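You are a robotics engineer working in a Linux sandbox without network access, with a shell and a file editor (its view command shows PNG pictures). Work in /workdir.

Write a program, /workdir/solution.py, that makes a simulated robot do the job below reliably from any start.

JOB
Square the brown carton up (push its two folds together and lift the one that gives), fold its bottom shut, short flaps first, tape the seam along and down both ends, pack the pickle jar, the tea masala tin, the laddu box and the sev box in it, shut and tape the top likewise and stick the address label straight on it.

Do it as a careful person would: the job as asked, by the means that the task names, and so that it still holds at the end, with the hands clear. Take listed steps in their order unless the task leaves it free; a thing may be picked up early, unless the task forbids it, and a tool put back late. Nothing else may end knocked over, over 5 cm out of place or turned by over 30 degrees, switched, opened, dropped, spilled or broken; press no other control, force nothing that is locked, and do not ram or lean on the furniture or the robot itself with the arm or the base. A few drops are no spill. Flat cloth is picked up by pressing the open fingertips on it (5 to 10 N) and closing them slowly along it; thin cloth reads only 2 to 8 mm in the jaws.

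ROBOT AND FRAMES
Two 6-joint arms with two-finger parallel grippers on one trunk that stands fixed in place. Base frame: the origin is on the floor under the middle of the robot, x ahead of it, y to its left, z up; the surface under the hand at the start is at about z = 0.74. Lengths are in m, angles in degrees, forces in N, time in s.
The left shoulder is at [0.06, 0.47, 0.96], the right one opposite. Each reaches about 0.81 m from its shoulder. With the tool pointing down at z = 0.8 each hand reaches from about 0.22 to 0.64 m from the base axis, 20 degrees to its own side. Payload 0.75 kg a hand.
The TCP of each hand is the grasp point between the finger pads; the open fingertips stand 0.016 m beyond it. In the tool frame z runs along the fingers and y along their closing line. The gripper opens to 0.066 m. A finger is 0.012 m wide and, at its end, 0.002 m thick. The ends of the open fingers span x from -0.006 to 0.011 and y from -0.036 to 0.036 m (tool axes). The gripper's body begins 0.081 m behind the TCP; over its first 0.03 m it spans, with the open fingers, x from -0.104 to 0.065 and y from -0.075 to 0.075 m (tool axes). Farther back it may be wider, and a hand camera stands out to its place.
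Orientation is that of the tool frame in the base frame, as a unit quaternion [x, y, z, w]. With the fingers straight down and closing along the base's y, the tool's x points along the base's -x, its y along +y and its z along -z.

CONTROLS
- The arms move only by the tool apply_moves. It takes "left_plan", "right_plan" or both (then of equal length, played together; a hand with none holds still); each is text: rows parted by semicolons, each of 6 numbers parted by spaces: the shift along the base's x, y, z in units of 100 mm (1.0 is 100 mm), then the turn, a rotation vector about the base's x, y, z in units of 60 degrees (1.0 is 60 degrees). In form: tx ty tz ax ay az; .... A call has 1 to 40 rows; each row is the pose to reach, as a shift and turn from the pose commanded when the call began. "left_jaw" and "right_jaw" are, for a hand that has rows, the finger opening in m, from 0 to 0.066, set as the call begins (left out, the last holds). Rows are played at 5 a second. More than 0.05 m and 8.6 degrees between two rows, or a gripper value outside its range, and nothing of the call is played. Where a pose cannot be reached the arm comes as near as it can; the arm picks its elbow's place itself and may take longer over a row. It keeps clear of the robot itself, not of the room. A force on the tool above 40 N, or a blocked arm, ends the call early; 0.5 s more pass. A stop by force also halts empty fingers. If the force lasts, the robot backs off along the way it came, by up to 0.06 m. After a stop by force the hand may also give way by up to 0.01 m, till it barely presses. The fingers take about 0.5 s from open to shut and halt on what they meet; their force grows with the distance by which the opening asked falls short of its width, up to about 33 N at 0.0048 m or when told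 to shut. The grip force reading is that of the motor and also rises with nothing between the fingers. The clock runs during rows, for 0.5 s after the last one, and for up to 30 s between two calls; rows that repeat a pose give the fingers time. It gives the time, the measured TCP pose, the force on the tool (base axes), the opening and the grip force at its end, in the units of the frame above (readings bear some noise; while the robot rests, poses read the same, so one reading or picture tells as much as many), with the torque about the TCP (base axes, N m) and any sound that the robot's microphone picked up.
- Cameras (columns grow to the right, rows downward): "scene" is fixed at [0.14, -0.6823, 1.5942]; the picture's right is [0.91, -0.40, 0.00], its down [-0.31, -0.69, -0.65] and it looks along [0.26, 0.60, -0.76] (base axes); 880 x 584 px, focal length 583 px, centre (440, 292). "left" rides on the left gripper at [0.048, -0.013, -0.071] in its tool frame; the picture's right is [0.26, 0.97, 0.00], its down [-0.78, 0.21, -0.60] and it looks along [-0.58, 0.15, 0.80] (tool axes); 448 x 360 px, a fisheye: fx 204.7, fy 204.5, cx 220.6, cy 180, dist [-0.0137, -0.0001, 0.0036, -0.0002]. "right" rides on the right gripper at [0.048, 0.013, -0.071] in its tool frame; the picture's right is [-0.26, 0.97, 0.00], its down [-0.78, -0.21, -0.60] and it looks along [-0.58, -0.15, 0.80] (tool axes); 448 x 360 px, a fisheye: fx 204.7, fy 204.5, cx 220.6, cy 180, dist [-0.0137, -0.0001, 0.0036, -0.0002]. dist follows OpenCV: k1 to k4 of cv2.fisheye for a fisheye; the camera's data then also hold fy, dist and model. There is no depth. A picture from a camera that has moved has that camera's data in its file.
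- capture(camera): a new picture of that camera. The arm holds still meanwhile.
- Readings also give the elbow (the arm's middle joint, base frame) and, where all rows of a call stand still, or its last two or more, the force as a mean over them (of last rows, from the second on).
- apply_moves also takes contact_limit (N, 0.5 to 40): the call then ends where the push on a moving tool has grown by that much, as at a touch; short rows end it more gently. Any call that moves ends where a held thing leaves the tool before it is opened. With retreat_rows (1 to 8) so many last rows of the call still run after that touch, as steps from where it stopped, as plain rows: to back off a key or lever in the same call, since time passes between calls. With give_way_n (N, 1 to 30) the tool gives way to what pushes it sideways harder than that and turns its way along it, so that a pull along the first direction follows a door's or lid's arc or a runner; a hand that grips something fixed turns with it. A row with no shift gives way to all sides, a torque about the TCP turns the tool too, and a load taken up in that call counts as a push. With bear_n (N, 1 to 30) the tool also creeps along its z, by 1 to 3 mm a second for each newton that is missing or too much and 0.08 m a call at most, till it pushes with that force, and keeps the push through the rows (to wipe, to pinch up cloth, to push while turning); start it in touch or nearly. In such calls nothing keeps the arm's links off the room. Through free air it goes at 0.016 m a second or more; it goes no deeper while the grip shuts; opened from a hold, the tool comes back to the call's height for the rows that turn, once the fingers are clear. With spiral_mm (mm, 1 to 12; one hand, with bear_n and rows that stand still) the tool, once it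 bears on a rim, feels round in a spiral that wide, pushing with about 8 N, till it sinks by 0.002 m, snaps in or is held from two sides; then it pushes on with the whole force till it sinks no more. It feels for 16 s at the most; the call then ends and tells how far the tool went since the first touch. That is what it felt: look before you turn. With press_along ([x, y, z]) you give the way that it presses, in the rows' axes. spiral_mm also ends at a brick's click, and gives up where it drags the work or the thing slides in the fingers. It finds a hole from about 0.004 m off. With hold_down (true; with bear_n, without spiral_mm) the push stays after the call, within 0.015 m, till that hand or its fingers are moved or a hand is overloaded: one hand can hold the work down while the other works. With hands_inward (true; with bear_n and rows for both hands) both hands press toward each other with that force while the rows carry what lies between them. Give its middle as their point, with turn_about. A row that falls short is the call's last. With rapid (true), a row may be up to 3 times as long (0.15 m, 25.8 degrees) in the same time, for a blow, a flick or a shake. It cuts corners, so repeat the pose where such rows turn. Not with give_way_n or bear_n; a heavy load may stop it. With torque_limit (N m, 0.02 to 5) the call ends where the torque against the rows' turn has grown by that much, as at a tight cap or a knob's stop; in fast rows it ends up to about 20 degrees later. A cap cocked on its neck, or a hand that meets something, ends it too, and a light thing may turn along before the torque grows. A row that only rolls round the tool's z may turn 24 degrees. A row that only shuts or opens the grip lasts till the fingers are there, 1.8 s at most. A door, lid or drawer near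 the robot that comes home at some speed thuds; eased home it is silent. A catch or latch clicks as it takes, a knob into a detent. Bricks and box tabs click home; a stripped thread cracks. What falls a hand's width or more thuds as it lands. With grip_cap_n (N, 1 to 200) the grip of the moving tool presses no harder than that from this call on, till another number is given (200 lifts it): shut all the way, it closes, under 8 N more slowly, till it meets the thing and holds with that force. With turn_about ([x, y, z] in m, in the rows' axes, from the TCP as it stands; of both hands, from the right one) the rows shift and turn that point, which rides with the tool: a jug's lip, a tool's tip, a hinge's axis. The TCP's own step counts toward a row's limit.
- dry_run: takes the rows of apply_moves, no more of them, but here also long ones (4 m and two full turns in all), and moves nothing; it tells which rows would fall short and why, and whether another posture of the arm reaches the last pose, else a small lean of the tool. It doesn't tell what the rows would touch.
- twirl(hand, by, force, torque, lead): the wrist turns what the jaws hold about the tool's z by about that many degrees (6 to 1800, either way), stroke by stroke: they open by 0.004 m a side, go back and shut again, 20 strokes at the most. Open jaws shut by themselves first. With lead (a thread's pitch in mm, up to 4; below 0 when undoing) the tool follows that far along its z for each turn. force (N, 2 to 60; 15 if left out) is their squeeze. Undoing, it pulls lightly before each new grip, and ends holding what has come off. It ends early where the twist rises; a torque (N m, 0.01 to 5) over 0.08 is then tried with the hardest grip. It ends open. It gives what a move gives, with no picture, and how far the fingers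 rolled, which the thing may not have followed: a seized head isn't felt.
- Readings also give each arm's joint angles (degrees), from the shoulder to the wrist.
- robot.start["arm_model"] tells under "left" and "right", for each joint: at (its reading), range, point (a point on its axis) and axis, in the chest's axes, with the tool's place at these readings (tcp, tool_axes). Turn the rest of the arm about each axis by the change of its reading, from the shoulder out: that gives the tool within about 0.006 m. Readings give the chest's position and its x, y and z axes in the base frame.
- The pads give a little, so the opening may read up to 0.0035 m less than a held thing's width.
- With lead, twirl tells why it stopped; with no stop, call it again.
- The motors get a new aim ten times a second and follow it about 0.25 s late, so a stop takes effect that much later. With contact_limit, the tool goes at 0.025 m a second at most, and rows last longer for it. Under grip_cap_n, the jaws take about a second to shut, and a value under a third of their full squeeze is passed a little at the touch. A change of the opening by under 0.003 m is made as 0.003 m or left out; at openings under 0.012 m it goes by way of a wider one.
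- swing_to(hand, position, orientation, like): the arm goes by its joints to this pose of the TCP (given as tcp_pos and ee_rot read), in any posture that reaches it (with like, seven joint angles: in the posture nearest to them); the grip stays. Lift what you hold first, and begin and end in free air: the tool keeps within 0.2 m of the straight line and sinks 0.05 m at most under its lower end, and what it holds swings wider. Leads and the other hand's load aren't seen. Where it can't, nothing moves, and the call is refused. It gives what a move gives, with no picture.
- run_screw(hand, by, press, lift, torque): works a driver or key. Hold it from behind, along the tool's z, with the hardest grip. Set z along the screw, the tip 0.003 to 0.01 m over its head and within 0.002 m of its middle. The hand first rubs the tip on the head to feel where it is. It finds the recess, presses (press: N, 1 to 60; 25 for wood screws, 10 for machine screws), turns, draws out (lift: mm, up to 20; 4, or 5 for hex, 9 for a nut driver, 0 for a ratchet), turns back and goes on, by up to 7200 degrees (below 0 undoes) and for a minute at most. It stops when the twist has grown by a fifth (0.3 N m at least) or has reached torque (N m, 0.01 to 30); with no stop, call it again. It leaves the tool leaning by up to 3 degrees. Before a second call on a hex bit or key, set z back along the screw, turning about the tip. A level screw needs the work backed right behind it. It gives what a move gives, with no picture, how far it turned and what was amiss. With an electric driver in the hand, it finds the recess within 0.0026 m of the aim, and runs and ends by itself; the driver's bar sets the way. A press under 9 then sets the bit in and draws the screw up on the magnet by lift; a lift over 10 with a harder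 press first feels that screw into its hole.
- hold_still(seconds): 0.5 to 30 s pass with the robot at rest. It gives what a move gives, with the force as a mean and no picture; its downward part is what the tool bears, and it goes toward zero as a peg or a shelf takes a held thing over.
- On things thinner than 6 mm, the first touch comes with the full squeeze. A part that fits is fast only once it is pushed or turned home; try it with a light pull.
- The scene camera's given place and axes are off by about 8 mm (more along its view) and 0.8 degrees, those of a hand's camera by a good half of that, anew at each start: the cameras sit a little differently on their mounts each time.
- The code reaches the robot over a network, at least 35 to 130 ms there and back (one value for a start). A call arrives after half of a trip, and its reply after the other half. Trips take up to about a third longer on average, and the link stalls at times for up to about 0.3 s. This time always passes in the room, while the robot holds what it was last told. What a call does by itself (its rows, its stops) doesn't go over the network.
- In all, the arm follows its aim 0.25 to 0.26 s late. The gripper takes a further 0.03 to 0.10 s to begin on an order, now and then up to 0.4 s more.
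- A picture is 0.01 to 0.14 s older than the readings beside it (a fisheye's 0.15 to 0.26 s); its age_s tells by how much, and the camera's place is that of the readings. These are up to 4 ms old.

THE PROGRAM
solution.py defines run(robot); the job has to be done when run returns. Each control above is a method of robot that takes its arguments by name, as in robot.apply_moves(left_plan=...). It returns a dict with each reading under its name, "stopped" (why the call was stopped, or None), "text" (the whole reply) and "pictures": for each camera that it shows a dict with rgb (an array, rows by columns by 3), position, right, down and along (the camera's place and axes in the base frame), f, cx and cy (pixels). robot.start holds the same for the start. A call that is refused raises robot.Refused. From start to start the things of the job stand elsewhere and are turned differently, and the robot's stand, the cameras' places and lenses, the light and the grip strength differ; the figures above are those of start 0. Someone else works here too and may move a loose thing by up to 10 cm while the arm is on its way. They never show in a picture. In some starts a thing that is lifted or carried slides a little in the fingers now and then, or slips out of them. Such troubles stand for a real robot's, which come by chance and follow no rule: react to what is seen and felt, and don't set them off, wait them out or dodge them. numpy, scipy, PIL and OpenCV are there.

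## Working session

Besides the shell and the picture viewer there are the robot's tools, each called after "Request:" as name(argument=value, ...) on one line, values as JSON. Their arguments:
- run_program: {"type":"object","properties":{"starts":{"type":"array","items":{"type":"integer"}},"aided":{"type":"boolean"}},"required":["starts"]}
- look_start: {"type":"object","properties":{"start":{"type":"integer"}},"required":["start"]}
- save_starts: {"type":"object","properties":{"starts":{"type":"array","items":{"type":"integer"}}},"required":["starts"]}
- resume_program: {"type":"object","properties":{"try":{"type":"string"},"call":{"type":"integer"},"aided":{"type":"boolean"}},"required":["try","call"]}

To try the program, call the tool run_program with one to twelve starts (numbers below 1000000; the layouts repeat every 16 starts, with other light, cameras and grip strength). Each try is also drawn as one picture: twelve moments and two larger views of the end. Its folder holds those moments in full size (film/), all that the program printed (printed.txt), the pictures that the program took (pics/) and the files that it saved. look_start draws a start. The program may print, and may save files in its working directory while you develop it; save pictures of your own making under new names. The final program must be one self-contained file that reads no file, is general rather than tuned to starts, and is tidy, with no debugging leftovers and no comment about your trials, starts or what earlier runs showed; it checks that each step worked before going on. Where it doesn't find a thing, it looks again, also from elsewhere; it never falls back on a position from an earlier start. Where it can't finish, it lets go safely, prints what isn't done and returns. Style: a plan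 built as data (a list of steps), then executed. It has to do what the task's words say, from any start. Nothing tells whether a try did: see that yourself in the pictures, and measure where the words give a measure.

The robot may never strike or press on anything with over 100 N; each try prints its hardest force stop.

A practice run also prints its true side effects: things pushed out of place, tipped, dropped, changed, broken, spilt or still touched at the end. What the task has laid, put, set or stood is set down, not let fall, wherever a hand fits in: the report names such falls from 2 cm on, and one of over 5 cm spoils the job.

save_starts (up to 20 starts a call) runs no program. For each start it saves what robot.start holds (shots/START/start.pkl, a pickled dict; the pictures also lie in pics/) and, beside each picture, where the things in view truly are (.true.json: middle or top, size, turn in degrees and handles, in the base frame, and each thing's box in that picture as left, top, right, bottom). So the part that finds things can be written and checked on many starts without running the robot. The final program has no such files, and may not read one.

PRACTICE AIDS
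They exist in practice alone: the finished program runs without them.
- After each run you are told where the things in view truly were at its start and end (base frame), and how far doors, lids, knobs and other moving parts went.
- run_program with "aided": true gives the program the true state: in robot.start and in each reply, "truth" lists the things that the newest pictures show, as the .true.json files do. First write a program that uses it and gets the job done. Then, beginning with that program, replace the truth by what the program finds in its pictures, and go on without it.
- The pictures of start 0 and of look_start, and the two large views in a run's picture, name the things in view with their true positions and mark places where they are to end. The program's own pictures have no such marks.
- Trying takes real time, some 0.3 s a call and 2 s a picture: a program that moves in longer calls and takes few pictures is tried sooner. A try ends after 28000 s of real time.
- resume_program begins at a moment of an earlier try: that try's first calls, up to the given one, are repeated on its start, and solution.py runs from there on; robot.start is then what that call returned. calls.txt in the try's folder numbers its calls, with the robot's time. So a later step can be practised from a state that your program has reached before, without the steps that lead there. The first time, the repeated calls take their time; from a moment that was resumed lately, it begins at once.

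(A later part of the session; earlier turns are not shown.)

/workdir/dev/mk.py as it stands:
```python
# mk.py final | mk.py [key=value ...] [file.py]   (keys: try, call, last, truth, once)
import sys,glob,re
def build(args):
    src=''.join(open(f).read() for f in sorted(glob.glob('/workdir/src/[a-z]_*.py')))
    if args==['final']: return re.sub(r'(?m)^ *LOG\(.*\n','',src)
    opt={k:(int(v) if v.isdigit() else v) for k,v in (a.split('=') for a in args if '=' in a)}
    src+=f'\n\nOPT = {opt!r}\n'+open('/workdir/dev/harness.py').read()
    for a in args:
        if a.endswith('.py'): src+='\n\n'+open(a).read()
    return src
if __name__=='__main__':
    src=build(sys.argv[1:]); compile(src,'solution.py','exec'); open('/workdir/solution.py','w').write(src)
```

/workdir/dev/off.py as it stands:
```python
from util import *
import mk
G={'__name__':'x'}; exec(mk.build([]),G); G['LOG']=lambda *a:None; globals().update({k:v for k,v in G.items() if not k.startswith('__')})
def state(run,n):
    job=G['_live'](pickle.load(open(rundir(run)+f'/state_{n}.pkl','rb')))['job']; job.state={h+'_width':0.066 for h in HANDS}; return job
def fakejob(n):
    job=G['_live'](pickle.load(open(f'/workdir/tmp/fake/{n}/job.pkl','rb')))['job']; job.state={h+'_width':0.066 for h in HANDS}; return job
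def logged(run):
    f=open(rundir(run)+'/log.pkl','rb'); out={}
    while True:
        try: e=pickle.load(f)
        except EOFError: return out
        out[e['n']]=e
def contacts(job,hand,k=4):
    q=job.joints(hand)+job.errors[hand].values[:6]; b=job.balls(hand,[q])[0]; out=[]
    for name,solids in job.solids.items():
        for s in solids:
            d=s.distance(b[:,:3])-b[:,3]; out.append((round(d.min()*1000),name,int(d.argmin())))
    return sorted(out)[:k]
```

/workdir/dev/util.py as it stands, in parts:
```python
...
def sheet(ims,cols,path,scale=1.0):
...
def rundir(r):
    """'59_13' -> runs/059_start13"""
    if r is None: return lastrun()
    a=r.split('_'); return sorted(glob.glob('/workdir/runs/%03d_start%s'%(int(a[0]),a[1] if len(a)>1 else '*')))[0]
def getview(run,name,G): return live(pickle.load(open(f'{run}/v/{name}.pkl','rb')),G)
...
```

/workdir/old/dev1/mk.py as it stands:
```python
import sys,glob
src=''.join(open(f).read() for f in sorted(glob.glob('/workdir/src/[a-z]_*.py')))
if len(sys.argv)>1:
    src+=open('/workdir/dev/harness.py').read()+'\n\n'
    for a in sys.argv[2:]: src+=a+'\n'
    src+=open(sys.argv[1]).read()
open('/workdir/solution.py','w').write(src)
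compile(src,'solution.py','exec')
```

```bash
cd /workdir; for s in 0 5 13 4 9; do V="vantage\|track" W=200 dev/lg 76 $s | sed -n '/== 2 /,/== 3\|^!!/p' | head -32 | grep -v "choose\|corners" | sed "s/('l', /L/; s/('r', /R/; s/)//g; s/, /,/g" | cut -c1-150; done
```

```text
== 2 square the carton up [40] sim 62 real 113
  open 0.0 [((0.019,((0.0,0,-1,'',((-0.0196,((0.0,0,-1,'<-19 L0@1 ball5 tape gun>']
   mv 41 L[-4,1,-1,1,0,1],[1,-1,1] R[-5,1,-3,0,0,0],[1,0,2]
   mv 44 L[5,-2,2,-1,-1,0],[-2,2,2] R[-3,0,3,1,0,0],[-3,1,4]
   mv 45 L[2,-1,7,-1,0,0],[1,3,14] R[3,0,3,0,0,0],[-9,-1,8]
  level {'left': (0.0006652967043360158,'right': (-0.0031962961576433857}
   mv 46 L[-2,1,-5,0,1,0],[2,-2,-2] R[2,-1,-1,0,0,0],[0,0,-2]
   mv 47 L[-1,0,0,0,0,0],[4,-2,-3] R[1,1,2,0,0,0],[2,0,-3]
   mv 48 L[0,0,3,0,0,0],[0,0,1] R[1,1,4,1,0,0],[0,4,7]
   mv 49 L[0,-1,1,0,0,0],[-3,2,2] R[0,0,-3,0,0,1],[-4,0,4]
   mv 50 L[1,1,1,0,0,0],[-3,3,3] R[-1,-1,-2,0,1,0],[-4,-2,1]
  misses {'left': (0.0014095002459897366,'right': (-0.001711439550297178}
   mv 51 L[-1,2,-1,0,1,0],[2,-2,-2] R[-2,-2,0,0,1,0],[4,3,-2]
   mv 52 L[2,-2,1,0,0,0],[-3,2,2] R[0,1,-3,0,-1,0],[-3,-2,2]
   mv 53 L[0,1,0,1,0,0],[-3,3,2] R[0,-1,1,0,0,0],[-3,-2,1]
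  misses {'left': (-0.0009126173702938001,'right': (0.0028744639395681393}
   mv 54 L[-2,2,-2,0,1,0],[3,-3,-2] R[0,-2,2,0,1,0],[3,2,-2]
   mv 55 L[1,0,1,0,0,0],[-3,3,2] R[-1,0,-3,0,0,0],[1,0,1]
   mv 56 L[0,-1,0,0,0,0],[-3,2,2] R[2,1,1,0,0,0],[-4,-2,0]
  misses {'left': (-0.0006061966797988871,'right': (0.0005035537233605281}
   mv 57 L[3,4,-1,0,0,1],[0,3,8] R[14,-17,3,-1,-1,-1],[2,-9,-1]
  opened -0.005879304655745705 0.0027881157009649327
   mv 58 L[4,4,0,0,-1,0],[3,-1,-3] R[9,0,8,0,-1,-1],[-5,-4,5]
   mv 59 R[10,-3,14,0,-1,-1],[-2,-9,18]
   mv 60 L[0,-1,-2,0,0,0],[3,-3,-2]
   mv 61 L[3,-2,7,-1,0,-1],[3,-1,1]
   mv 62 R[6,4,6,0,-1,-1],[-2,-1,3]
   mv 64 R[9,1,2,0,0,-1],[0,0,-2]
   mv 65 L[-2,-2,-7,1,0,0],[-3,3,0] R[-3,0,1,0,0,1],[4,2,1]
   mv 68 L[2,-2,7,0,-1,0],[4,0,1]
   mv 69 R[1,-2,-2,0,2,0],[-4,-3,-1]
== 2 square the carton up [54] sim 81 real 139
  open 0.06 [((0.0107,((-0.03,0,-1,'',((0.0163,((-0.03,0,-1,'']
   mv 55 L[-4,3,0,1,0,0],[1,-1,1] R[-1,-1,9,0,-1,0],[4,3,-2]
   mv 58 L[5,3,2,0,0,1],[-2,2,1] R[-2,1,-6,0,0,0],[0,1,1]
   mv 59 L[3,-2,6,-1,-1,0],[-7,14,20] R[-1,0,5,0,0,0],[-6,-2,21]
  level {'left': (0.00046959683035419086,'right': (-0.001220718502156326}
   mv 60 L[-5,-3,0,0,0,-1],[3,-2,-2] R[2,4,3,0,0,0],[-1,-1,-2]
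   mv 61 L[-1,0,0,0,0,0],[2,-2,-3] R[0,2,2,0,0,0],[0,0,-2]
   mv 62 L[-1,1,-2,0,0,1],[0,1,1] R[-2,-4,-3,0,1,0],[1,1,2]
   mv 63 L[4,-2,1,0,0,0],[-2,2,1] R[2,2,1,0,0,0],[-2,-2,1]
   mv 64 L[1,1,1,0,0,0],[-2,4,3] R[-2,0,0,0,0,0],[-2,-2,1]
  misses {'left': (0.0007856586596628468,'right': (-0.0003348312933105779}
   mv 65 L[2,6,0,0,0,0],[0,7,0] R[6,-9,0,-1,0,0],[1,-9,0]
  opened 0.0012928806640353045 0.0004564633905196347
   mv 66 L[-1,5,-1,1,1,0],[2,1,-3] R[4,2,8,1,0,0],[-4,-6,9]
   mv 67 L[-2,5,-3,0,1,0],[3,-1,-4]
   mv 68 L[0,5,-4,1,0,0],[-4,5,0] R[2,-2,6,0,0,0],[4,0,3]
   mv 69 R[3,-4,12,0,0,-1],[-5,-13,25]
   mv 70 L[1,3,0,0,0,0],[2,-2,-2]
   mv 71 L[1,-4,3,-1,0,0],[3,-2,1]
   mv 72 R[1,3,2,1,0,0],[-2,-2,4]
   mv 74 R[3,1,1,0,0,0],[1,0,-2]
   mv 75 L[1,1,-5,0,0,0],[-2,3,-1] R[-2,1,-1,0,0,0],[3,3,1]
== 3 stand it bottom up [77] sim 130 real 220
== 2 square the carton up [124] sim 175 real 313
  open 0.02 [((0.0116,((-0.03,-15,-1,'',((-0.0004,((-0.03,15,-1,'']
   mv 125 L[-5,3,-1,1,0,0],[1,-2,0] R[-4,-5,-1,-1,0,0],[2,1,2]
   mv 128 L[2,-2,7,0,0,0],[-2,3,2] R[1,0,0,0,0,0],[1,-1,1]
   mv 129 L[2,-1,3,-1,0,0],[-3,3,5] R[0,0,6,0,0,0],[-11,-8,24]
  level {'left': (-0.003169013076363303,'right': (-0.00038668158932209096}
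   mv 130 L[1,1,-2,0,0,0],[2,-4,-2] R[2,3,0,0,0,0],[-2,0,-2]
   mv 131 L[0,0,0,0,0,0],[2,-2,-3] R[-1,1,1,0,0,0],[-1,0,-2]
   mv 132 L[0,0,0,0,0,0],[2,0,1] R[-3,-3,1,0,0,0],[0,0,2]
   mv 133 L[-2,-2,0,0,0,0],[-2,2,2] R[1,2,-2,0,0,0],[-2,-1,2]
   mv 134 L[-1,0,1,0,0,0],[-2,4,2] R[2,1,0,0,-1,0],[1,1,2]
  misses {'left': (0.0008588718708484322,'right': (0.0003905773313129801}
   mv 135 L[-1,4,-2,0,1,0],[0,3,5] R[7,-8,-1,-1,0,-1],[1,-9,0]
  opened 0.0031142684598472114 -0.000321945960432779
   mv 136 L[0,3,-2,0,0,0],[0,0,-3] R[6,-1,6,0,-1,-1],[-4,-8,10]
   mv 137 L[0,3,-4,0,0,0],[2,-1,-5]
   mv 138 L[-2,3,-3,0,0,0],[-4,7,1] R[4,-2,5,1,-1,-1],[4,1,4]
   mv 139 R[6,-5,11,1,-2,-1],[-5,-14,22]
   mv 140 L[-1,1,0,0,0,0],[2,-3,-3]
   mv 141 L[2,-6,3,-1,0,-1],[3,-1,1]
   mv 142 R[0,4,2,1,0,0],[-3,-1,4]
   mv 144 R[3,0,0,0,0,0],[-1,0,-3]
   mv 145 L[1,0,-5,1,0,0],[-4,4,-1] R[0,1,1,0,0,0],[0,0,-4]
== 3 stand it bottom up [147] sim 222 real 379
== 2 square the carton up [42] sim 64 real 112
  open 0.08 [((0.0125,((-0.03,-15,-1,'',((0.0068,((-0.03,15,-1,'']
   mv 43 L[-2,-1,2,1,-1,0],[2,-2,-2] R[0,-2,-1,0,0,0],[-2,-2,2]
   mv 46 L[3,1,1,0,0,0],[-1,1,3] R[0,-2,-1,0,0,0],[1,1,2]
   mv 47 L[0,-1,4,-1,-1,0],[-4,9,14] R[-1,-2,8,-1,0,0],[-14,-13,26]
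  level {'left': (-0.0017535915757235232,'right': (0.0015927889965685615}
   mv 48 L[-5,1,-2,1,1,0],[3,-2,-3] R[0,2,0,0,0,0],[0,0,-3]
   mv 49 L[-1,0,1,0,0,0],[2,-1,-3] R[0,2,1,0,0,0],[0,0,-3]
   mv 50 L[0,2,0,0,0,0],[-2,0,2] R[-2,-2,0,0,0,0],[1,1,1]
   mv 51 L[5,-3,4,-1,-1,0],[-3,3,3] R[1,2,1,0,0,0],[-1,-2,1]
   mv 52 L[4,1,5,0,-1,0],[-3,9,15] R[-1,-1,0,0,0,0],[-2,-3,0]
  misses {'left': (0.0047274453895989055,'right': (0.00034819907214378443}
   mv 53 L[-3,2,-2,0,0,-1],[2,-2,-4] R[-2,-3,-1,0,1,0],[1,2,-3]
   mv 54 L[2,-2,3,0,-1,0],[-2,1,2] R[1,3,1,0,-1,0],[-2,-2,1]
   mv 55 L[2,2,2,0,0,0],[-3,9,10] R[-1,0,-1,0,0,0],[-2,-2,2]
  misses {'left': (-0.0013284576758113564,'right': (-0.001286874717165598}
   mv 56 L[-3,2,-3,0,1,0],[3,-2,-2] R[-1,-4,-2,0,1,0],[2,2,-2]
   mv 57 L[4,-1,2,0,0,0],[-3,2,2] R[1,3,2,1,0,0],[-2,-3,2]
   mv 58 L[2,1,2,0,0,1],[-4,8,11] R[-1,-1,0,0,0,0],[-3,-3,1]
  misses {'left': (-0.0011178985091125915,'right': (0.0006406372619602863}
   mv 59 L[2,1,1,0,0,1],[3,-1,7] R[-1,1,-2,0,1,0],[0,0,-3]
  opened 0.0171799419456411 -0.0007065490923493511
!! [59] attempt 0 Failure('the fold did not lift' [('square_up',1420,('open_flat',1376]
== 2 square the carton up [42] sim 65 real 111
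  open 0.05 [((0.0117,((-0.015,-15,-1,'',((0.0122,((-0.015,-15,-1,'']
   mv 43 L[-1,-2,1,1,-1,1],[3,-2,-2] R[-3,-1,-2,0,1,0],[-4,-3,0]
   mv 46 L[2,3,2,0,0,0],[-3,1,1] R[1,-3,-2,0,0,0],[1,0,1]
   mv 47 L[0,-1,5,0,0,0],[-8,13,21] R[1,3,3,0,0,0],[-8,-6,5]
  level {'left': (-0.001152372136736135,'right': (-0.0028452589897092206}
   mv 48 L[-4,-1,-2,0,0,0],[2,-2,-2] R[3,5,4,0,0,0],[-1,-2,-3]
   mv 49 L[0,0,0,0,0,0],[3,-2,-3] R[1,2,4,0,-1,0],[5,4,-2]
   mv 50 L[2,1,2,0,0,0],[1,-1,1] R[1,-3,2,0,0,0],[4,4,0]
   mv 51 L[0,-3,0,0,0,0],[-3,3,2] R[-3,1,-3,0,0,0],[-6,-5,1]
   mv 52 L[0,1,-1,0,0,0],[-2,3,2] R[0,0,-1,0,0,0],[-5,-3,1]
  misses {'left': (-0.0006240791361056264,'right': (-0.0005994008236904769}
   mv 53 L[1,1,-2,0,0,0],[2,-5,2] R[1,1,1,0,0,0],[0,-2,-2]
  opened 0.016904396217763743 0.000958223464426089
!! [53] attempt 0 Failure('the fold did not lift' [('square_up',1420,('open_flat',1376]
```

```bash
cd /workdir; for s in 4 9 14 2 3; do V="vantage\|mv" W=200 dev/lg 76 $s | sed -n '/== 2 /,/== 3/p' | grep -v "choose\|again" | sed "s/('l', /L/; s/('r', /R/; s/)//g; s/, /,/g; s/{'left': //; s/'right'://" | sed -E 's/([0-9]\.[0-9]{4})[0-9]+/\1/g' | cut -c1-140; done
```

```text
== 2 square the carton up [42] sim 64 real 112
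  open 0.08 [((0.0125,((-0.03,-15,-1,'',((0.0068,((-0.03,15,-1,'']
  track [45] (373 10 -79.3 th2.0 n0 f0 l0 r0 R90 q0.69 0.4s true (380 8 -79.5 th2.0 n0 f0 l0 r-0 R90
  level (-0.0017, (0.0015}
  misses (0.0047, (0.0003}
  misses (-0.0013, (-0.0012}
  misses (-0.0011, (0.0006}
  opened 0.0171 -0.0007
!! [59] attempt 0 Failure('the fold did not lift' [('square_up',1420,('open_flat',1376]
  track [67] (379 -7 -79.8 th2.2 n2 f2 l2 r4 R90 q0.69 0.3s true (384 -10 -79.3 th2.0 n0 f0 l0 r0 R90
  open 0.06 [((0.0125,((-0.03,-15,-1,'',((-0.0052,((-0.03,15,-1,'<2 L0@1 ball2 tape gun>']
  track [70] (377 -9 -79.7 th2.2 n2 f2 l2 r4 R90 q0.52 0.2s true (384 -10 -79.3 th2.0 n0 f0 l0 r4 R90
  level (-0.0015, (0.0018}
  misses (0.0007, (-0.0004}
  opened -0.0004 -0.0035
  track [90] (389 -8 -78.0 th84.2 n1 f3 l1 r6 R90 q0.60 0.5s true (395 -10 -77.9 th83.2 n0 f0 l0 r0 R90
  corners ((-0.1526,(0,30,1, ((0.0162,(12,0,-1}
  track [99] (387 -3 -78.4 th92.1 n-0 f5 l0 r4 R90 q0.61 0.3s true (394 -5 -78.1 th91.4 n0 f0 l0 r0 R90
== 3 stand it bottom up [99] sim 169 real 280
== 2 square the carton up [42] sim 65 real 111
  open 0.05 [((0.0117,((-0.015,-15,-1,'',((0.0122,((-0.015,-15,-1,'']
  track [45] (409 -17 -64.6 th2.0 n0 f0 l0 r0 R90 q0.56 0.2s true (406 -15 -64.6 th2.0 n0 f0 l0 r-0 R90
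  level (-0.0011, (-0.0028}
  misses (-0.0006, (-0.0005}
  opened 0.0169 0.0009
!! [53] attempt 0 Failure('the fold did not lift' [('square_up',1420,('open_flat',1376]
  track [61] (417 -32 -63.9 th1.6 n1 f0 l1 r5 R90 q0.60 0.3s true (415 -31 -64.1 th2.0 n0 f0 l0 r0 R90
  open 0.03 [((0.0115,((-0.015,-15,-1,'',((0.0097,((-0.015,-15,-1,'']
  track [64] (418 -32 -63.4 th1.6 n1 f0 l1 r5 R90 q0.50 0.2s true (415 -31 -64.1 th2.0 n0 f0 l0 r0 R90
  level (-0.0013, (-0.0027}
  misses (-0.0004, (0.0009}
  opened 0.0163 0.0025
!! [72] attempt 1 Failure('the fold did not lift' [('square_up',1420,('open_flat',1376]
  track [80] (425 -47 -63.4 th1.5 n2 f-28 l2 r-0 R90 q0.54 0.4s true (423 -46 -63.3 th2.0 n0 f0 l0 r0 R90
  open 0.02 [((0.0119,((0.0,-15,-1,'',((0.0087,((0.0,0,-1,'']
  track [83] (427 -46 -62.4 th1.5 n2 f-28 l2 r-0 R90 q0.44 0.2s true (423 -46 -63.3 th2.0 n2 f0 l0 r0 R90
  level (-0.0011, (-0.0023}
  misses (-0.0002, (0.0005}
  opened -0.0057 0.0021
  track [103] (414 -18 -60.8 th84.9 n2 f-1 l1 r4 R90 q0.63 0.4s true (411 -15 -61.4 th84.3 n0 f0 l0 r0 R90
  corners ((-0.2028,(0,30,1, ((0.0148,(12,0,-1}
  track [112] (410 -11 -60.9 th91.2 n1 f0 l2 r3 R90 q0.59 0.3s true (408 -8 -61.4 th90.5 n0 f0 l0 r0 R90
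== 3 stand it bottom up [112] sim 201 real 311
== 2 square the carton up [44] sim 64 real 116
  open 0.08 [((-0.002,((0.015,-15,-1,'<3 L0@2 ball27 pickle jar>',((0.0173,((0.015,0,-1,'']
  track [47] (439 12 -103.9 th2.0 n0 f0 l0 r0 R90 q0.51 0.2s true (435 8 -103.8 th2.0 n0 f0 l0 r-0 R90
  level (-0.0014, (0.0034}
  misses (0.0017, (-0.0009}
  misses (-0.0012, (-0.0003}
  opened -0.0079 -0.0040
!! [58] attempt 0 Failure('the fold did not lift' [('square_up',1420,('open_flat',1376]
  track [66] (448 29 -103.0 th4.6 n3 f-1 l4 r2 R90 q0.59 0.3s true (445 25 -103.0 th4.4 n0 f-0 l0 r0 R90
  open 0.09 [((0.0037,((0.015,-15,-1,'',((0.0173,((0.015,0,-1,'']
  track [69] (448 29 -102.9 th4.6 n3 f-1 l4 r2 R90 q0.54 0.2s true (445 25 -103.0 th4.4 n3 f-0 l0 r0 R90
  level (0.0002, (0.0032}
  misses (0.0039, (-0.0002}
  misses (0.0034, (-0.0007}
  misses (0.0024, (0.0009}
  misses (-0.0034, (0.0002}
  opened 0.0007 8.2808e-05
  track [98] (418 -44 -102.6 th7.0 n6 f0 l0 r5 R90 q0.68 0.6s true (415 -47 -102.8 th7.2 n0 f-0 l-0 r2 R90
!! [98] attempt 1 Failure("the carton isn't square" [('square_up',1425]
  track [106] (418 -44 -102.7 th7.3 n4 f0 l2 r4 R90 q0.56 0.3s true (415 -47 -102.8 th7.2 n0 f-0 l-0 r5 R90
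  open 0.01 [((0.0028,((0.0,-15,-1,'',((0.0091,((0.0,0,-1,'']
  track [109] (418 -44 -102.8 th7.3 n4 f0 l2 r4 R90 q0.59 0.2s true (415 -47 -102.8 th7.2 n0 f-0 l-0 r4 R90
  misses (0.0001, (-6.0857e-05}
  opened -0.0020 -0.0037
  track [126] (426 -1 -103.0 th91.6 n15 f0 l1 r16 R90 q0.52 0.4s true (425 -5 -103.0 th90.3 n0 f-0 l-0 r0 R90
== 3 stand it bottom up [126] sim 214 real 336
== 2 square the carton up [52] sim 88 real 150
  open 0.07 [((0.0089,((0.0,30,-1,'',((0.0007,((0.0,15,-1,'<4 L0@1 ball7 tape gun>']
  track [56] (419 89 -63.7 th2.0 n0 f0 l0 r0 R90 q0.42 0.2s true (426 91 -62.0 th2.0 n0 f0 l0 r-0 R90
  level (-1.6684e-05, (-0.0016}
  misses (0.0001, (0.0007}
  [64] stopped: stopped in row 6 (left hand: the force on the tool passed its limit at 42 N (the readings are from after the stop; the comma
!! [64] attempt 0 Failure('a move was stopped in row 6 (left hand: the force on the tool passed its limit at 42 N (the readings are from aft
  track [73] (428 78 -62.1 th0.7 n6 f-1 l-3 r-1 R90 q0.60 0.3s true (433 78 -61.9 th2.0 n0 f0 l0 r-0 R90
  open 0.06 [((0.0036,((0.015,30,-1,'',((-0.0017,((0.015,15,-1,'<3 L0@1 ball7 tape gun>']
  track [77] (428 80 -63.1 th0.7 n6 f-1 l-3 r-1 R90 q0.54 0.2s true (433 78 -61.9 th2.0 n6 f0 l0 r-0 R90
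  level (-0.0002, (-0.0016}
  misses (0.0041, (6.3112e-05}
  misses (-0.0013, (-0.0012}
  misses (-0.0012, (0.0006}
  [91] stopped: stopped in row 3 (left hand: the force on the tool passed its limit at 51 N (the readings are from after the stop; the comma
!! [91] attempt 1 Failure('a move was stopped in row 3 (left hand: the force on the tool passed its limit at 51 N (the readings are from aft
  track [100] (431 74 -62.2 th1.2 n5 f-2 l0 r2 R90 q0.72 0.3s true (435 74 -61.7 th2.0 n0 f0 l0 r-0 R90
  open 0.05 [((0.0015,((0.015,30,-1,'',((-0.0033,((0.015,15,-1,'<2 L0@1 ball7 tape gun>']
  track [104] (430 76 -62.8 th1.2 n5 f-2 l0 r2 R90 q0.56 0.2s true (435 74 -61.6 th2.0 n5 f0 l0 r-0 R90
  level (-0.0001, (-0.0015}
  misses (-0.0007, (0.0020}
  misses (-0.0008, (-0.0023}
  misses (0.0009, (0.0005}
  opened 0.0143 0.0021
!! [118] attempt 2 Failure('the fold did not lift' [('square_up',1420,('open_flat',1376]
  track [127] (437 61 -63.3 th0.8 n9 f-32 l-0 r-0 R90 q0.57 0.5s true (442 62 -63.1 th2.0 n0 f0 l0 r-0 R90
  open 0.04 [((0.0099,((0.0,-15,-1,'',((-0.0124,((0.0,15,-1,'<-9 L0@1 ball6 tape gun>']
  track [130] (438 62 -63.5 th0.8 n9 f-32 l-0 r-0 R90 q0.46 0.2s true (442 62 -63.0 th2.0 n9 f0 l0 r-0 R90
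  level (-0.0023, (-0.0018}
  misses (0.0044, (0.0003}
  misses (-0.0013, (-1.8970e-05}
  [141] stopped: stopped in row 4 (left hand: the force on the tool passed its limit at 40 N (the readings are from after the stop; the comm
!! [141] attempt 3 Failure('a move was stopped in row 4 (left hand: the force on the tool passed its limit at 40 N (the readings are from af
  track [149] (443 54 -64.9 th1.0 n4 f-31 l1 r-0 R90 q0.58 0.3s true (448 55 -64.2 th2.0 n0 f0 l0 r0 R90
  open 0.03 [((0.0065,((0.0,-15,-1,'',((-0.0186,((0.0,15,-1,'<-15 L0@1 ball6 tape gun>']
  track [152] (444 53 -65.1 th1.0 n4 f-31 l1 r-0 R90 q0.53 0.2s true (448 55 -64.1 th2.0 n4 f0 l0 r0 R90
  level (-0.0024, (0.0026}
  misses (-0.0004, (-0.0004}
  opened 0.0159 0.0015
!! [160] attempt 4 Failure('the fold did not lift' [('square_up',1420,('open_flat',1376]
STOPPED at 2 square the carton up
== 2 square the carton up [82] sim 120 real 214
  open 0.02 [((0.008,((-0.015,0,-1,'',((0.0178,((-0.015,0,-1,'']
  track [85] (430 -81 -89.9 th2.0 n3 f0 l1 r4 R90 q0.55 0.2s true (425 -80 -89.9 th2.0 n0 f0 l0 r-0 R90
  level (0.0015, (-0.0003}
  misses (0.0020, (1.1152e-05}
  misses (-0.0023, (0.0002}
  misses (0.0011, (-0.0003}
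  opened -0.0046 -0.0035
  [100] stopped: stopped in row 12 (right hand: the force on the tool changed by as much as was asked; the commanded pose now lies on the ro
!! [100] attempt 0 Failure('a move was stopped in row 12 (right hand: the force on the tool changed by as much as was asked' [('square_up',1
  track [108] (447 -66 -88.7 th1.7 n4 f-1 l2 r5 R90 q0.62 0.4s true (441 -65 -89.0 th2.0 n0 f0 l0 r4 R90
  open 0.04 [((-0.0003,((-0.03,0,-1,'<4 L0@1 ball27 pickle jar>',((0.0163,((-0.03,0,-1,'']
  track [111] (447 -66 -88.6 th1.7 n4 f-1 l2 r5 R90 q0.51 0.2s true (441 -65 -89.0 th2.0 n0 f0 l0 r5 R90
  level (0.0013, (-0.0001}
  misses (-0.0003, (0.0005}
  opened -0.0052 -0.0017
  [120] stopped: stopped in row 12 (right hand: the force on the tool changed by as much as was asked; the commanded pose now lies on the ro
!! [120] attempt 1 Failure('a move was stopped in row 12 (right hand: the force on the tool changed by as much as was asked' [('square_up',1
  track [128] (463 -58 -85.2 th1.5 n5 f0 l1 r-0 R90 q0.71 0.3s true (456 -57 -85.5 th2.0 n-0 f1 l0 r5 R90
  open 0.04 [((-0.0049,((-0.03,0,-1,'<-1 L0@1 ball27 pickle jar>',((0.0163,((-0.03,0,-1,'']
  track [131] (463 -58 -85.3 th1.5 n5 f0 l1 r-0 R90 q0.59 0.2s true (456 -57 -85.4 th2.0 n-0 f1 l0 r-0 R90
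  level (0.0019, (-0.0005}
  misses (0.0009, (0.0003}
  opened -0.0047 -0.0016
  [140] stopped: stopped in row 14 (right hand: the force on the tool changed by as much as was asked; the commanded pose now lies on the ro
!! [140] attempt 2 Failure('a move was stopped in row 14 (right hand: the force on the tool changed by as much as was asked' [('square_up',1
  track [148] (481 -33 -82.4 th1.5 n5 f0 l1 r4 R90 q0.73 0.3s true (474 -32 -82.7 th2.0 n0 f1 l0 r-0 R90
  open 0.03 [((-0.0148,((-0.03,0,-1,'<-11 L0@1 ball27 pickle jar>',((0.0164,((-0.03,0,-1,'']
  track [151] (480 -33 -82.2 th1.5 n5 f0 l1 r4 R90 q0.59 0.2s true (474 -32 -82.7 th2.0 n0 f1 l0 r4 R90
  level (0.0020, (-0.0003}
  misses (0.0028, (-0.0002}
  misses (0.0024, (9.4088e-05}
  misses (0.0023, (-0.0008}
  misses (0.0019, (0.0003}
  opened 0.0200 0.0025
!! [168] attempt 3 Failure('the fold did not lift' [('square_up',1420,('open_flat',1376]
  track [176] (480 3 -80.2 th1.7 n4 f-0 l1 r1 R90 q0.71 0.4s true (473 3 -80.5 th2.0 n0 f0 l0 r4 R90
  open 0.06 [((-0.0248,((0.03,0,-1,'<-21 L0@2 ball5 laddu box>',((0.0134,((0.03,15,-1,'']
  track [179] (480 3 -80.1 th1.7 n4 f-0 l1 r1 R90 q0.56 0.2s true (473 3 -80.5 th2.0 n0 f0 l0 r1 R90
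  level (0.0090, (0.0002}
  misses (0.0001, (-0.0004}
  opened 0.0156 0.0003
!! [187] attempt 4 Failure('the fold did not lift' [('square_up',1420,('open_flat',1376]
STOPPED at 2 square the carton up
```

```bash
cd /workdir; for s in 2 3; do V="vantage\|track" W=200 dev/lg 76 $s | sed -n '/== 2 /,/== 3\|^!!/p' | grep -v "choose\|corners" | sed "s/('l', /L/; s/('r', /R/; s/)//g; s/, /,/g" | cut -c1-150; done; cd dev; python3 - <<'EOF'
from off import *
L=logged('76_2')
for n in (63,64,91,141): print(n,L[n]['state']['left_ft_force'],L[n]['state']['left_torque'],L[n]['state']['left_joint angles'],L[n]['state']['right_ft_force'])
ims=[getview(rundir(r),n,G).rgb for r,n in (('76_2','0055_left'),('76_2','0056_right'),('76_3','0084_left'),('76_3','0085_right'),('76_9','0044_left'),('76_9','0045_right'))]
sheet(ims,3,'/workdir/tmp/a.png',1.2)
EOF
```

```text
== 2 square the carton up [52] sim 88 real 150
  open 0.07 [((0.0089,((0.0,30,-1,'',((0.0007,((0.0,15,-1,'<4 L0@1 ball7 tape gun>']
   mv 54 L[-4,1,6,1,0,0],[2,-3,-3] R[-3,-2,-5,0,0,0],[-4,-4,1]
   mv 57 L[5,0,1,0,-1,0],[-1,2,3] R[-2,-5,-2,0,0,0],[-3,-2,1]
   mv 58 L[0,-2,6,0,-1,0],[-12,10,21] R[3,4,4,0,0,0],[-4,-3,2]
  level {'left': (-1.6684255447874108e-05,'right': (-0.0016310856968940746}
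   mv 59 L[-4,0,-2,1,0,0],[1,-2,-4] R[2,5,4,0,0,0],[0,-1,-2]
   mv 60 L[-1,1,1,0,0,0],[1,-2,-4] R[0,2,3,0,0,0],[-1,-1,-2]
   mv 61 L[2,2,2,0,0,0],[1,-1,2] R[1,-4,-3,0,0,0],[1,2,1]
   mv 62 L[2,-3,1,0,0,0],[-2,1,2] R[-1,2,0,-1,0,0],[-4,-5,1]
   mv 63 L[-2,1,0,0,0,0],[-2,1,2] R[0,1,1,0,0,0],[-3,-3,2]
  misses {'left': (0.00013389619248904694,'right': (0.0007285649305156516}
  [64] stopped: stopped in row 6 (left hand: the force on the tool passed its limit at 42 N (the readings are from after the stop; the commanded pose 
!! [64] attempt 0 Failure('a move was stopped in row 6 (left hand: the force on the tool passed its limit at 42 N (the readings are from after the sto
== 2 square the carton up [82] sim 120 real 214
  open 0.02 [((0.008,((-0.015,0,-1,'',((0.0178,((-0.015,0,-1,'']
   mv 83 L[-5,-2,-2,1,0,0],[2,0,2] R[-1,-5,-5,0,0,0],[-4,-3,0]
   mv 86 L[3,0,3,0,0,0],[-3,2,2] R[-2,0,0,0,0,0],[0,1,2]
   mv 87 L[3,-3,8,-1,-1,0],[-1,3,11] R[0,0,6,0,0,0],[-15,-7,18]
  level {'left': (0.0015828394633156107,'right': (-0.0003300458308408416}
   mv 88 L[-4,-1,0,0,0,0],[3,-2,-2] R[1,3,0,0,0,0],[-1,0,-2]
   mv 89 L[0,0,0,0,0,0],[1,-1,-2] R[0,2,2,0,0,0],[0,0,-2]
   mv 90 L[1,3,-3,0,0,0],[-3,2,2] R[-1,-2,0,0,0,0],[1,1,2]
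   mv 91 L[0,-4,3,0,0,0],[-2,2,1] R[1,1,0,0,0,0],[-3,-2,1]
   mv 92 L[1,0,2,0,0,0],[-3,3,4] R[-1,0,0,0,0,0],[-3,-3,2]
  misses {'left': (0.0020590328082449316,'right': (1.1152780831302778e-05}
   mv 93 L[-1,1,1,0,0,0],[4,-2,-2] R[1,0,-1,0,0,0],[3,2,-2]
   mv 94 L[1,-2,-1,0,0,0],[-4,2,2] R[-1,1,0,0,0,0],[-3,-2,1]
   mv 95 L[-1,2,-1,0,0,0],[-2,2,2] R[-1,0,0,0,0,0],[-3,-2,1]
  misses {'left': (-0.002356868702344972,'right': (0.00026784574822935614}
   mv 96 L[0,2,-1,0,1,0],[4,-3,-2] R[-1,-2,1,0,0,0],[3,2,-3]
   mv 97 L[0,-2,0,0,-1,0],[-2,2,2] R[1,1,1,0,0,0],[-3,-2,2]
   mv 98 L[0,0,1,0,0,0],[-4,3,4] R[1,-1,0,0,0,0],[-3,-2,2]
  misses {'left': (0.0011075263231483667,'right': (-0.0003972689782031358}
   mv 99 L[4,6,1,0,0,1],[1,6,8] R[6,-15,-4,-2,0,-1],[-1,-12,-1]
  opened -0.004638558633581015 -0.003503939429328695
  [100] stopped: stopped in row 12 (right hand: the force on the tool changed by as much as was asked; the commanded pose now lies on the row's line,a
!! [100] attempt 0 Failure('a move was stopped in row 12 (right hand: the force on the tool changed by as much as was asked' [('square_up',1420,('open
63 [-2.1, 1.4, 2.3] [-0.02, -0.07, 0.01] [47.3, 24.7, 0.0, 147.4, -143.3, 33.7, -146.3] [-3.2, -3.0, 2.2]
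64 [-0.3, -1.0, -0.6] [-0.02, -0.1, -0.03] [48.1, 24.9, 0.0, 145.8, -140.1, 32.5, -148.7] [1.8, 3.1, 0.7]
91 [0.4, -0.4, 0.5] [0.0, 0.1, -0.04] [45.4, 25.9, 0.0, 143.0, -142.1, 31.7, -149.6] [0.5, 0.7, 0.3]
141 [0.6, -0.5, 0.1] [0.02, 0.02, 0.0] [22.3, 28.3, 0.0, 126.4, 80.2, 30.1, -15.5] [0.8, 2.1, 0.1]
```

View /workdir/tmp/a.png

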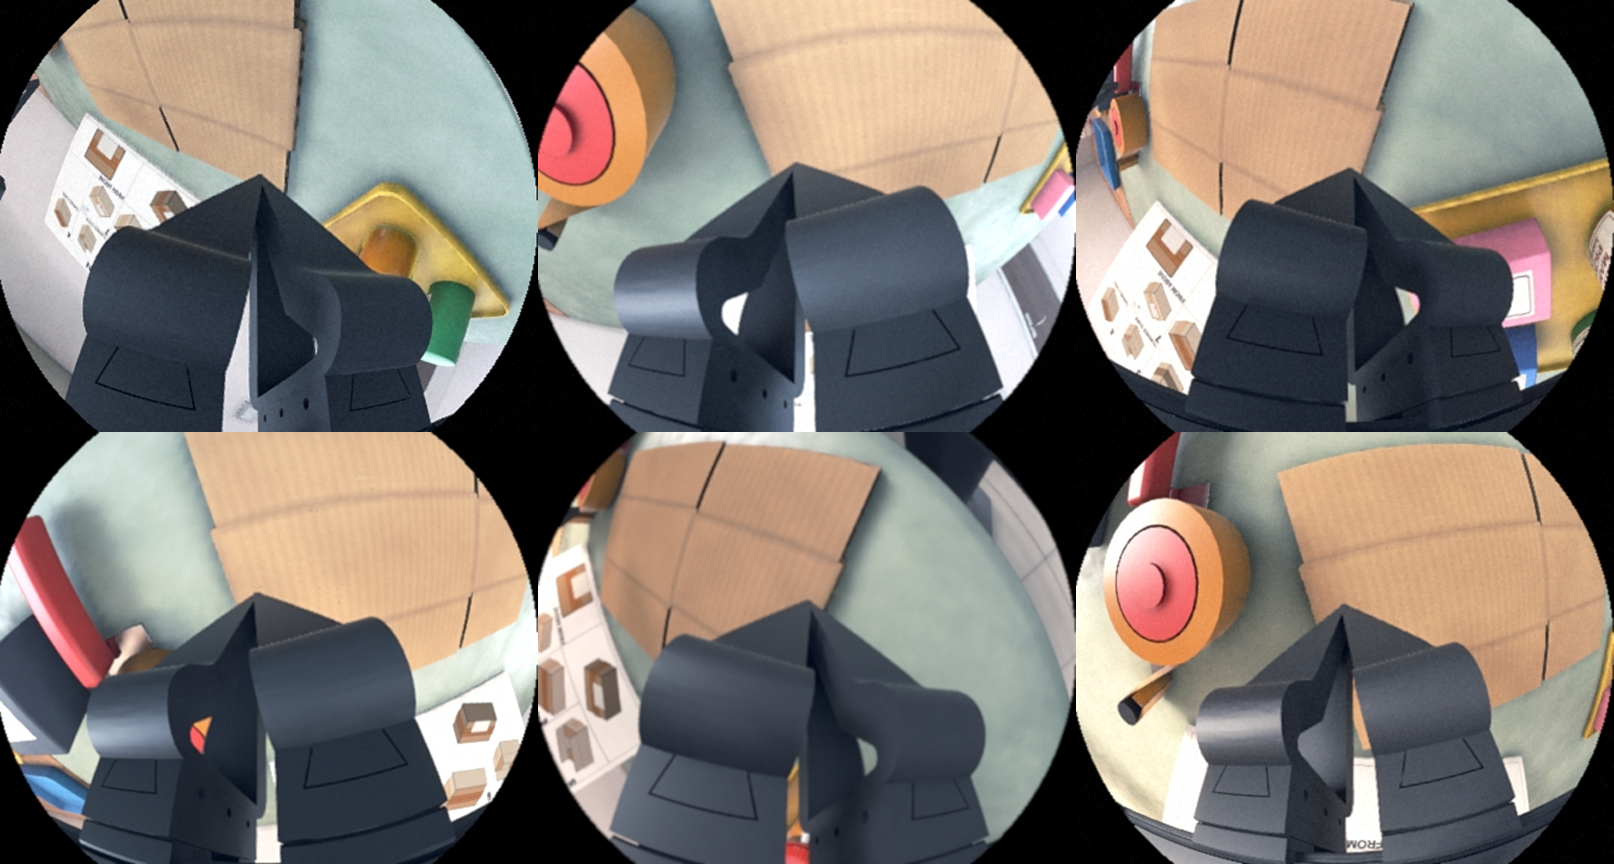

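```bash
cd /workdir && wc -l src/*.py
```

```text
   246 src/a_base.py
   110 src/b_arm.py
   283 src/c_rig.py
   149 src/d_sight.py
   134 src/e_flat.py
   104 src/f_carton.py
    71 src/g_things.py
   179 src/h_job.py
   160 src/i_square.py
   132 src/j_carry.py
   120 src/k_flaps.py
   185 src/l_tape.py
   200 src/m_pack.py
    82 src/z_plan.py
  2155 total
```

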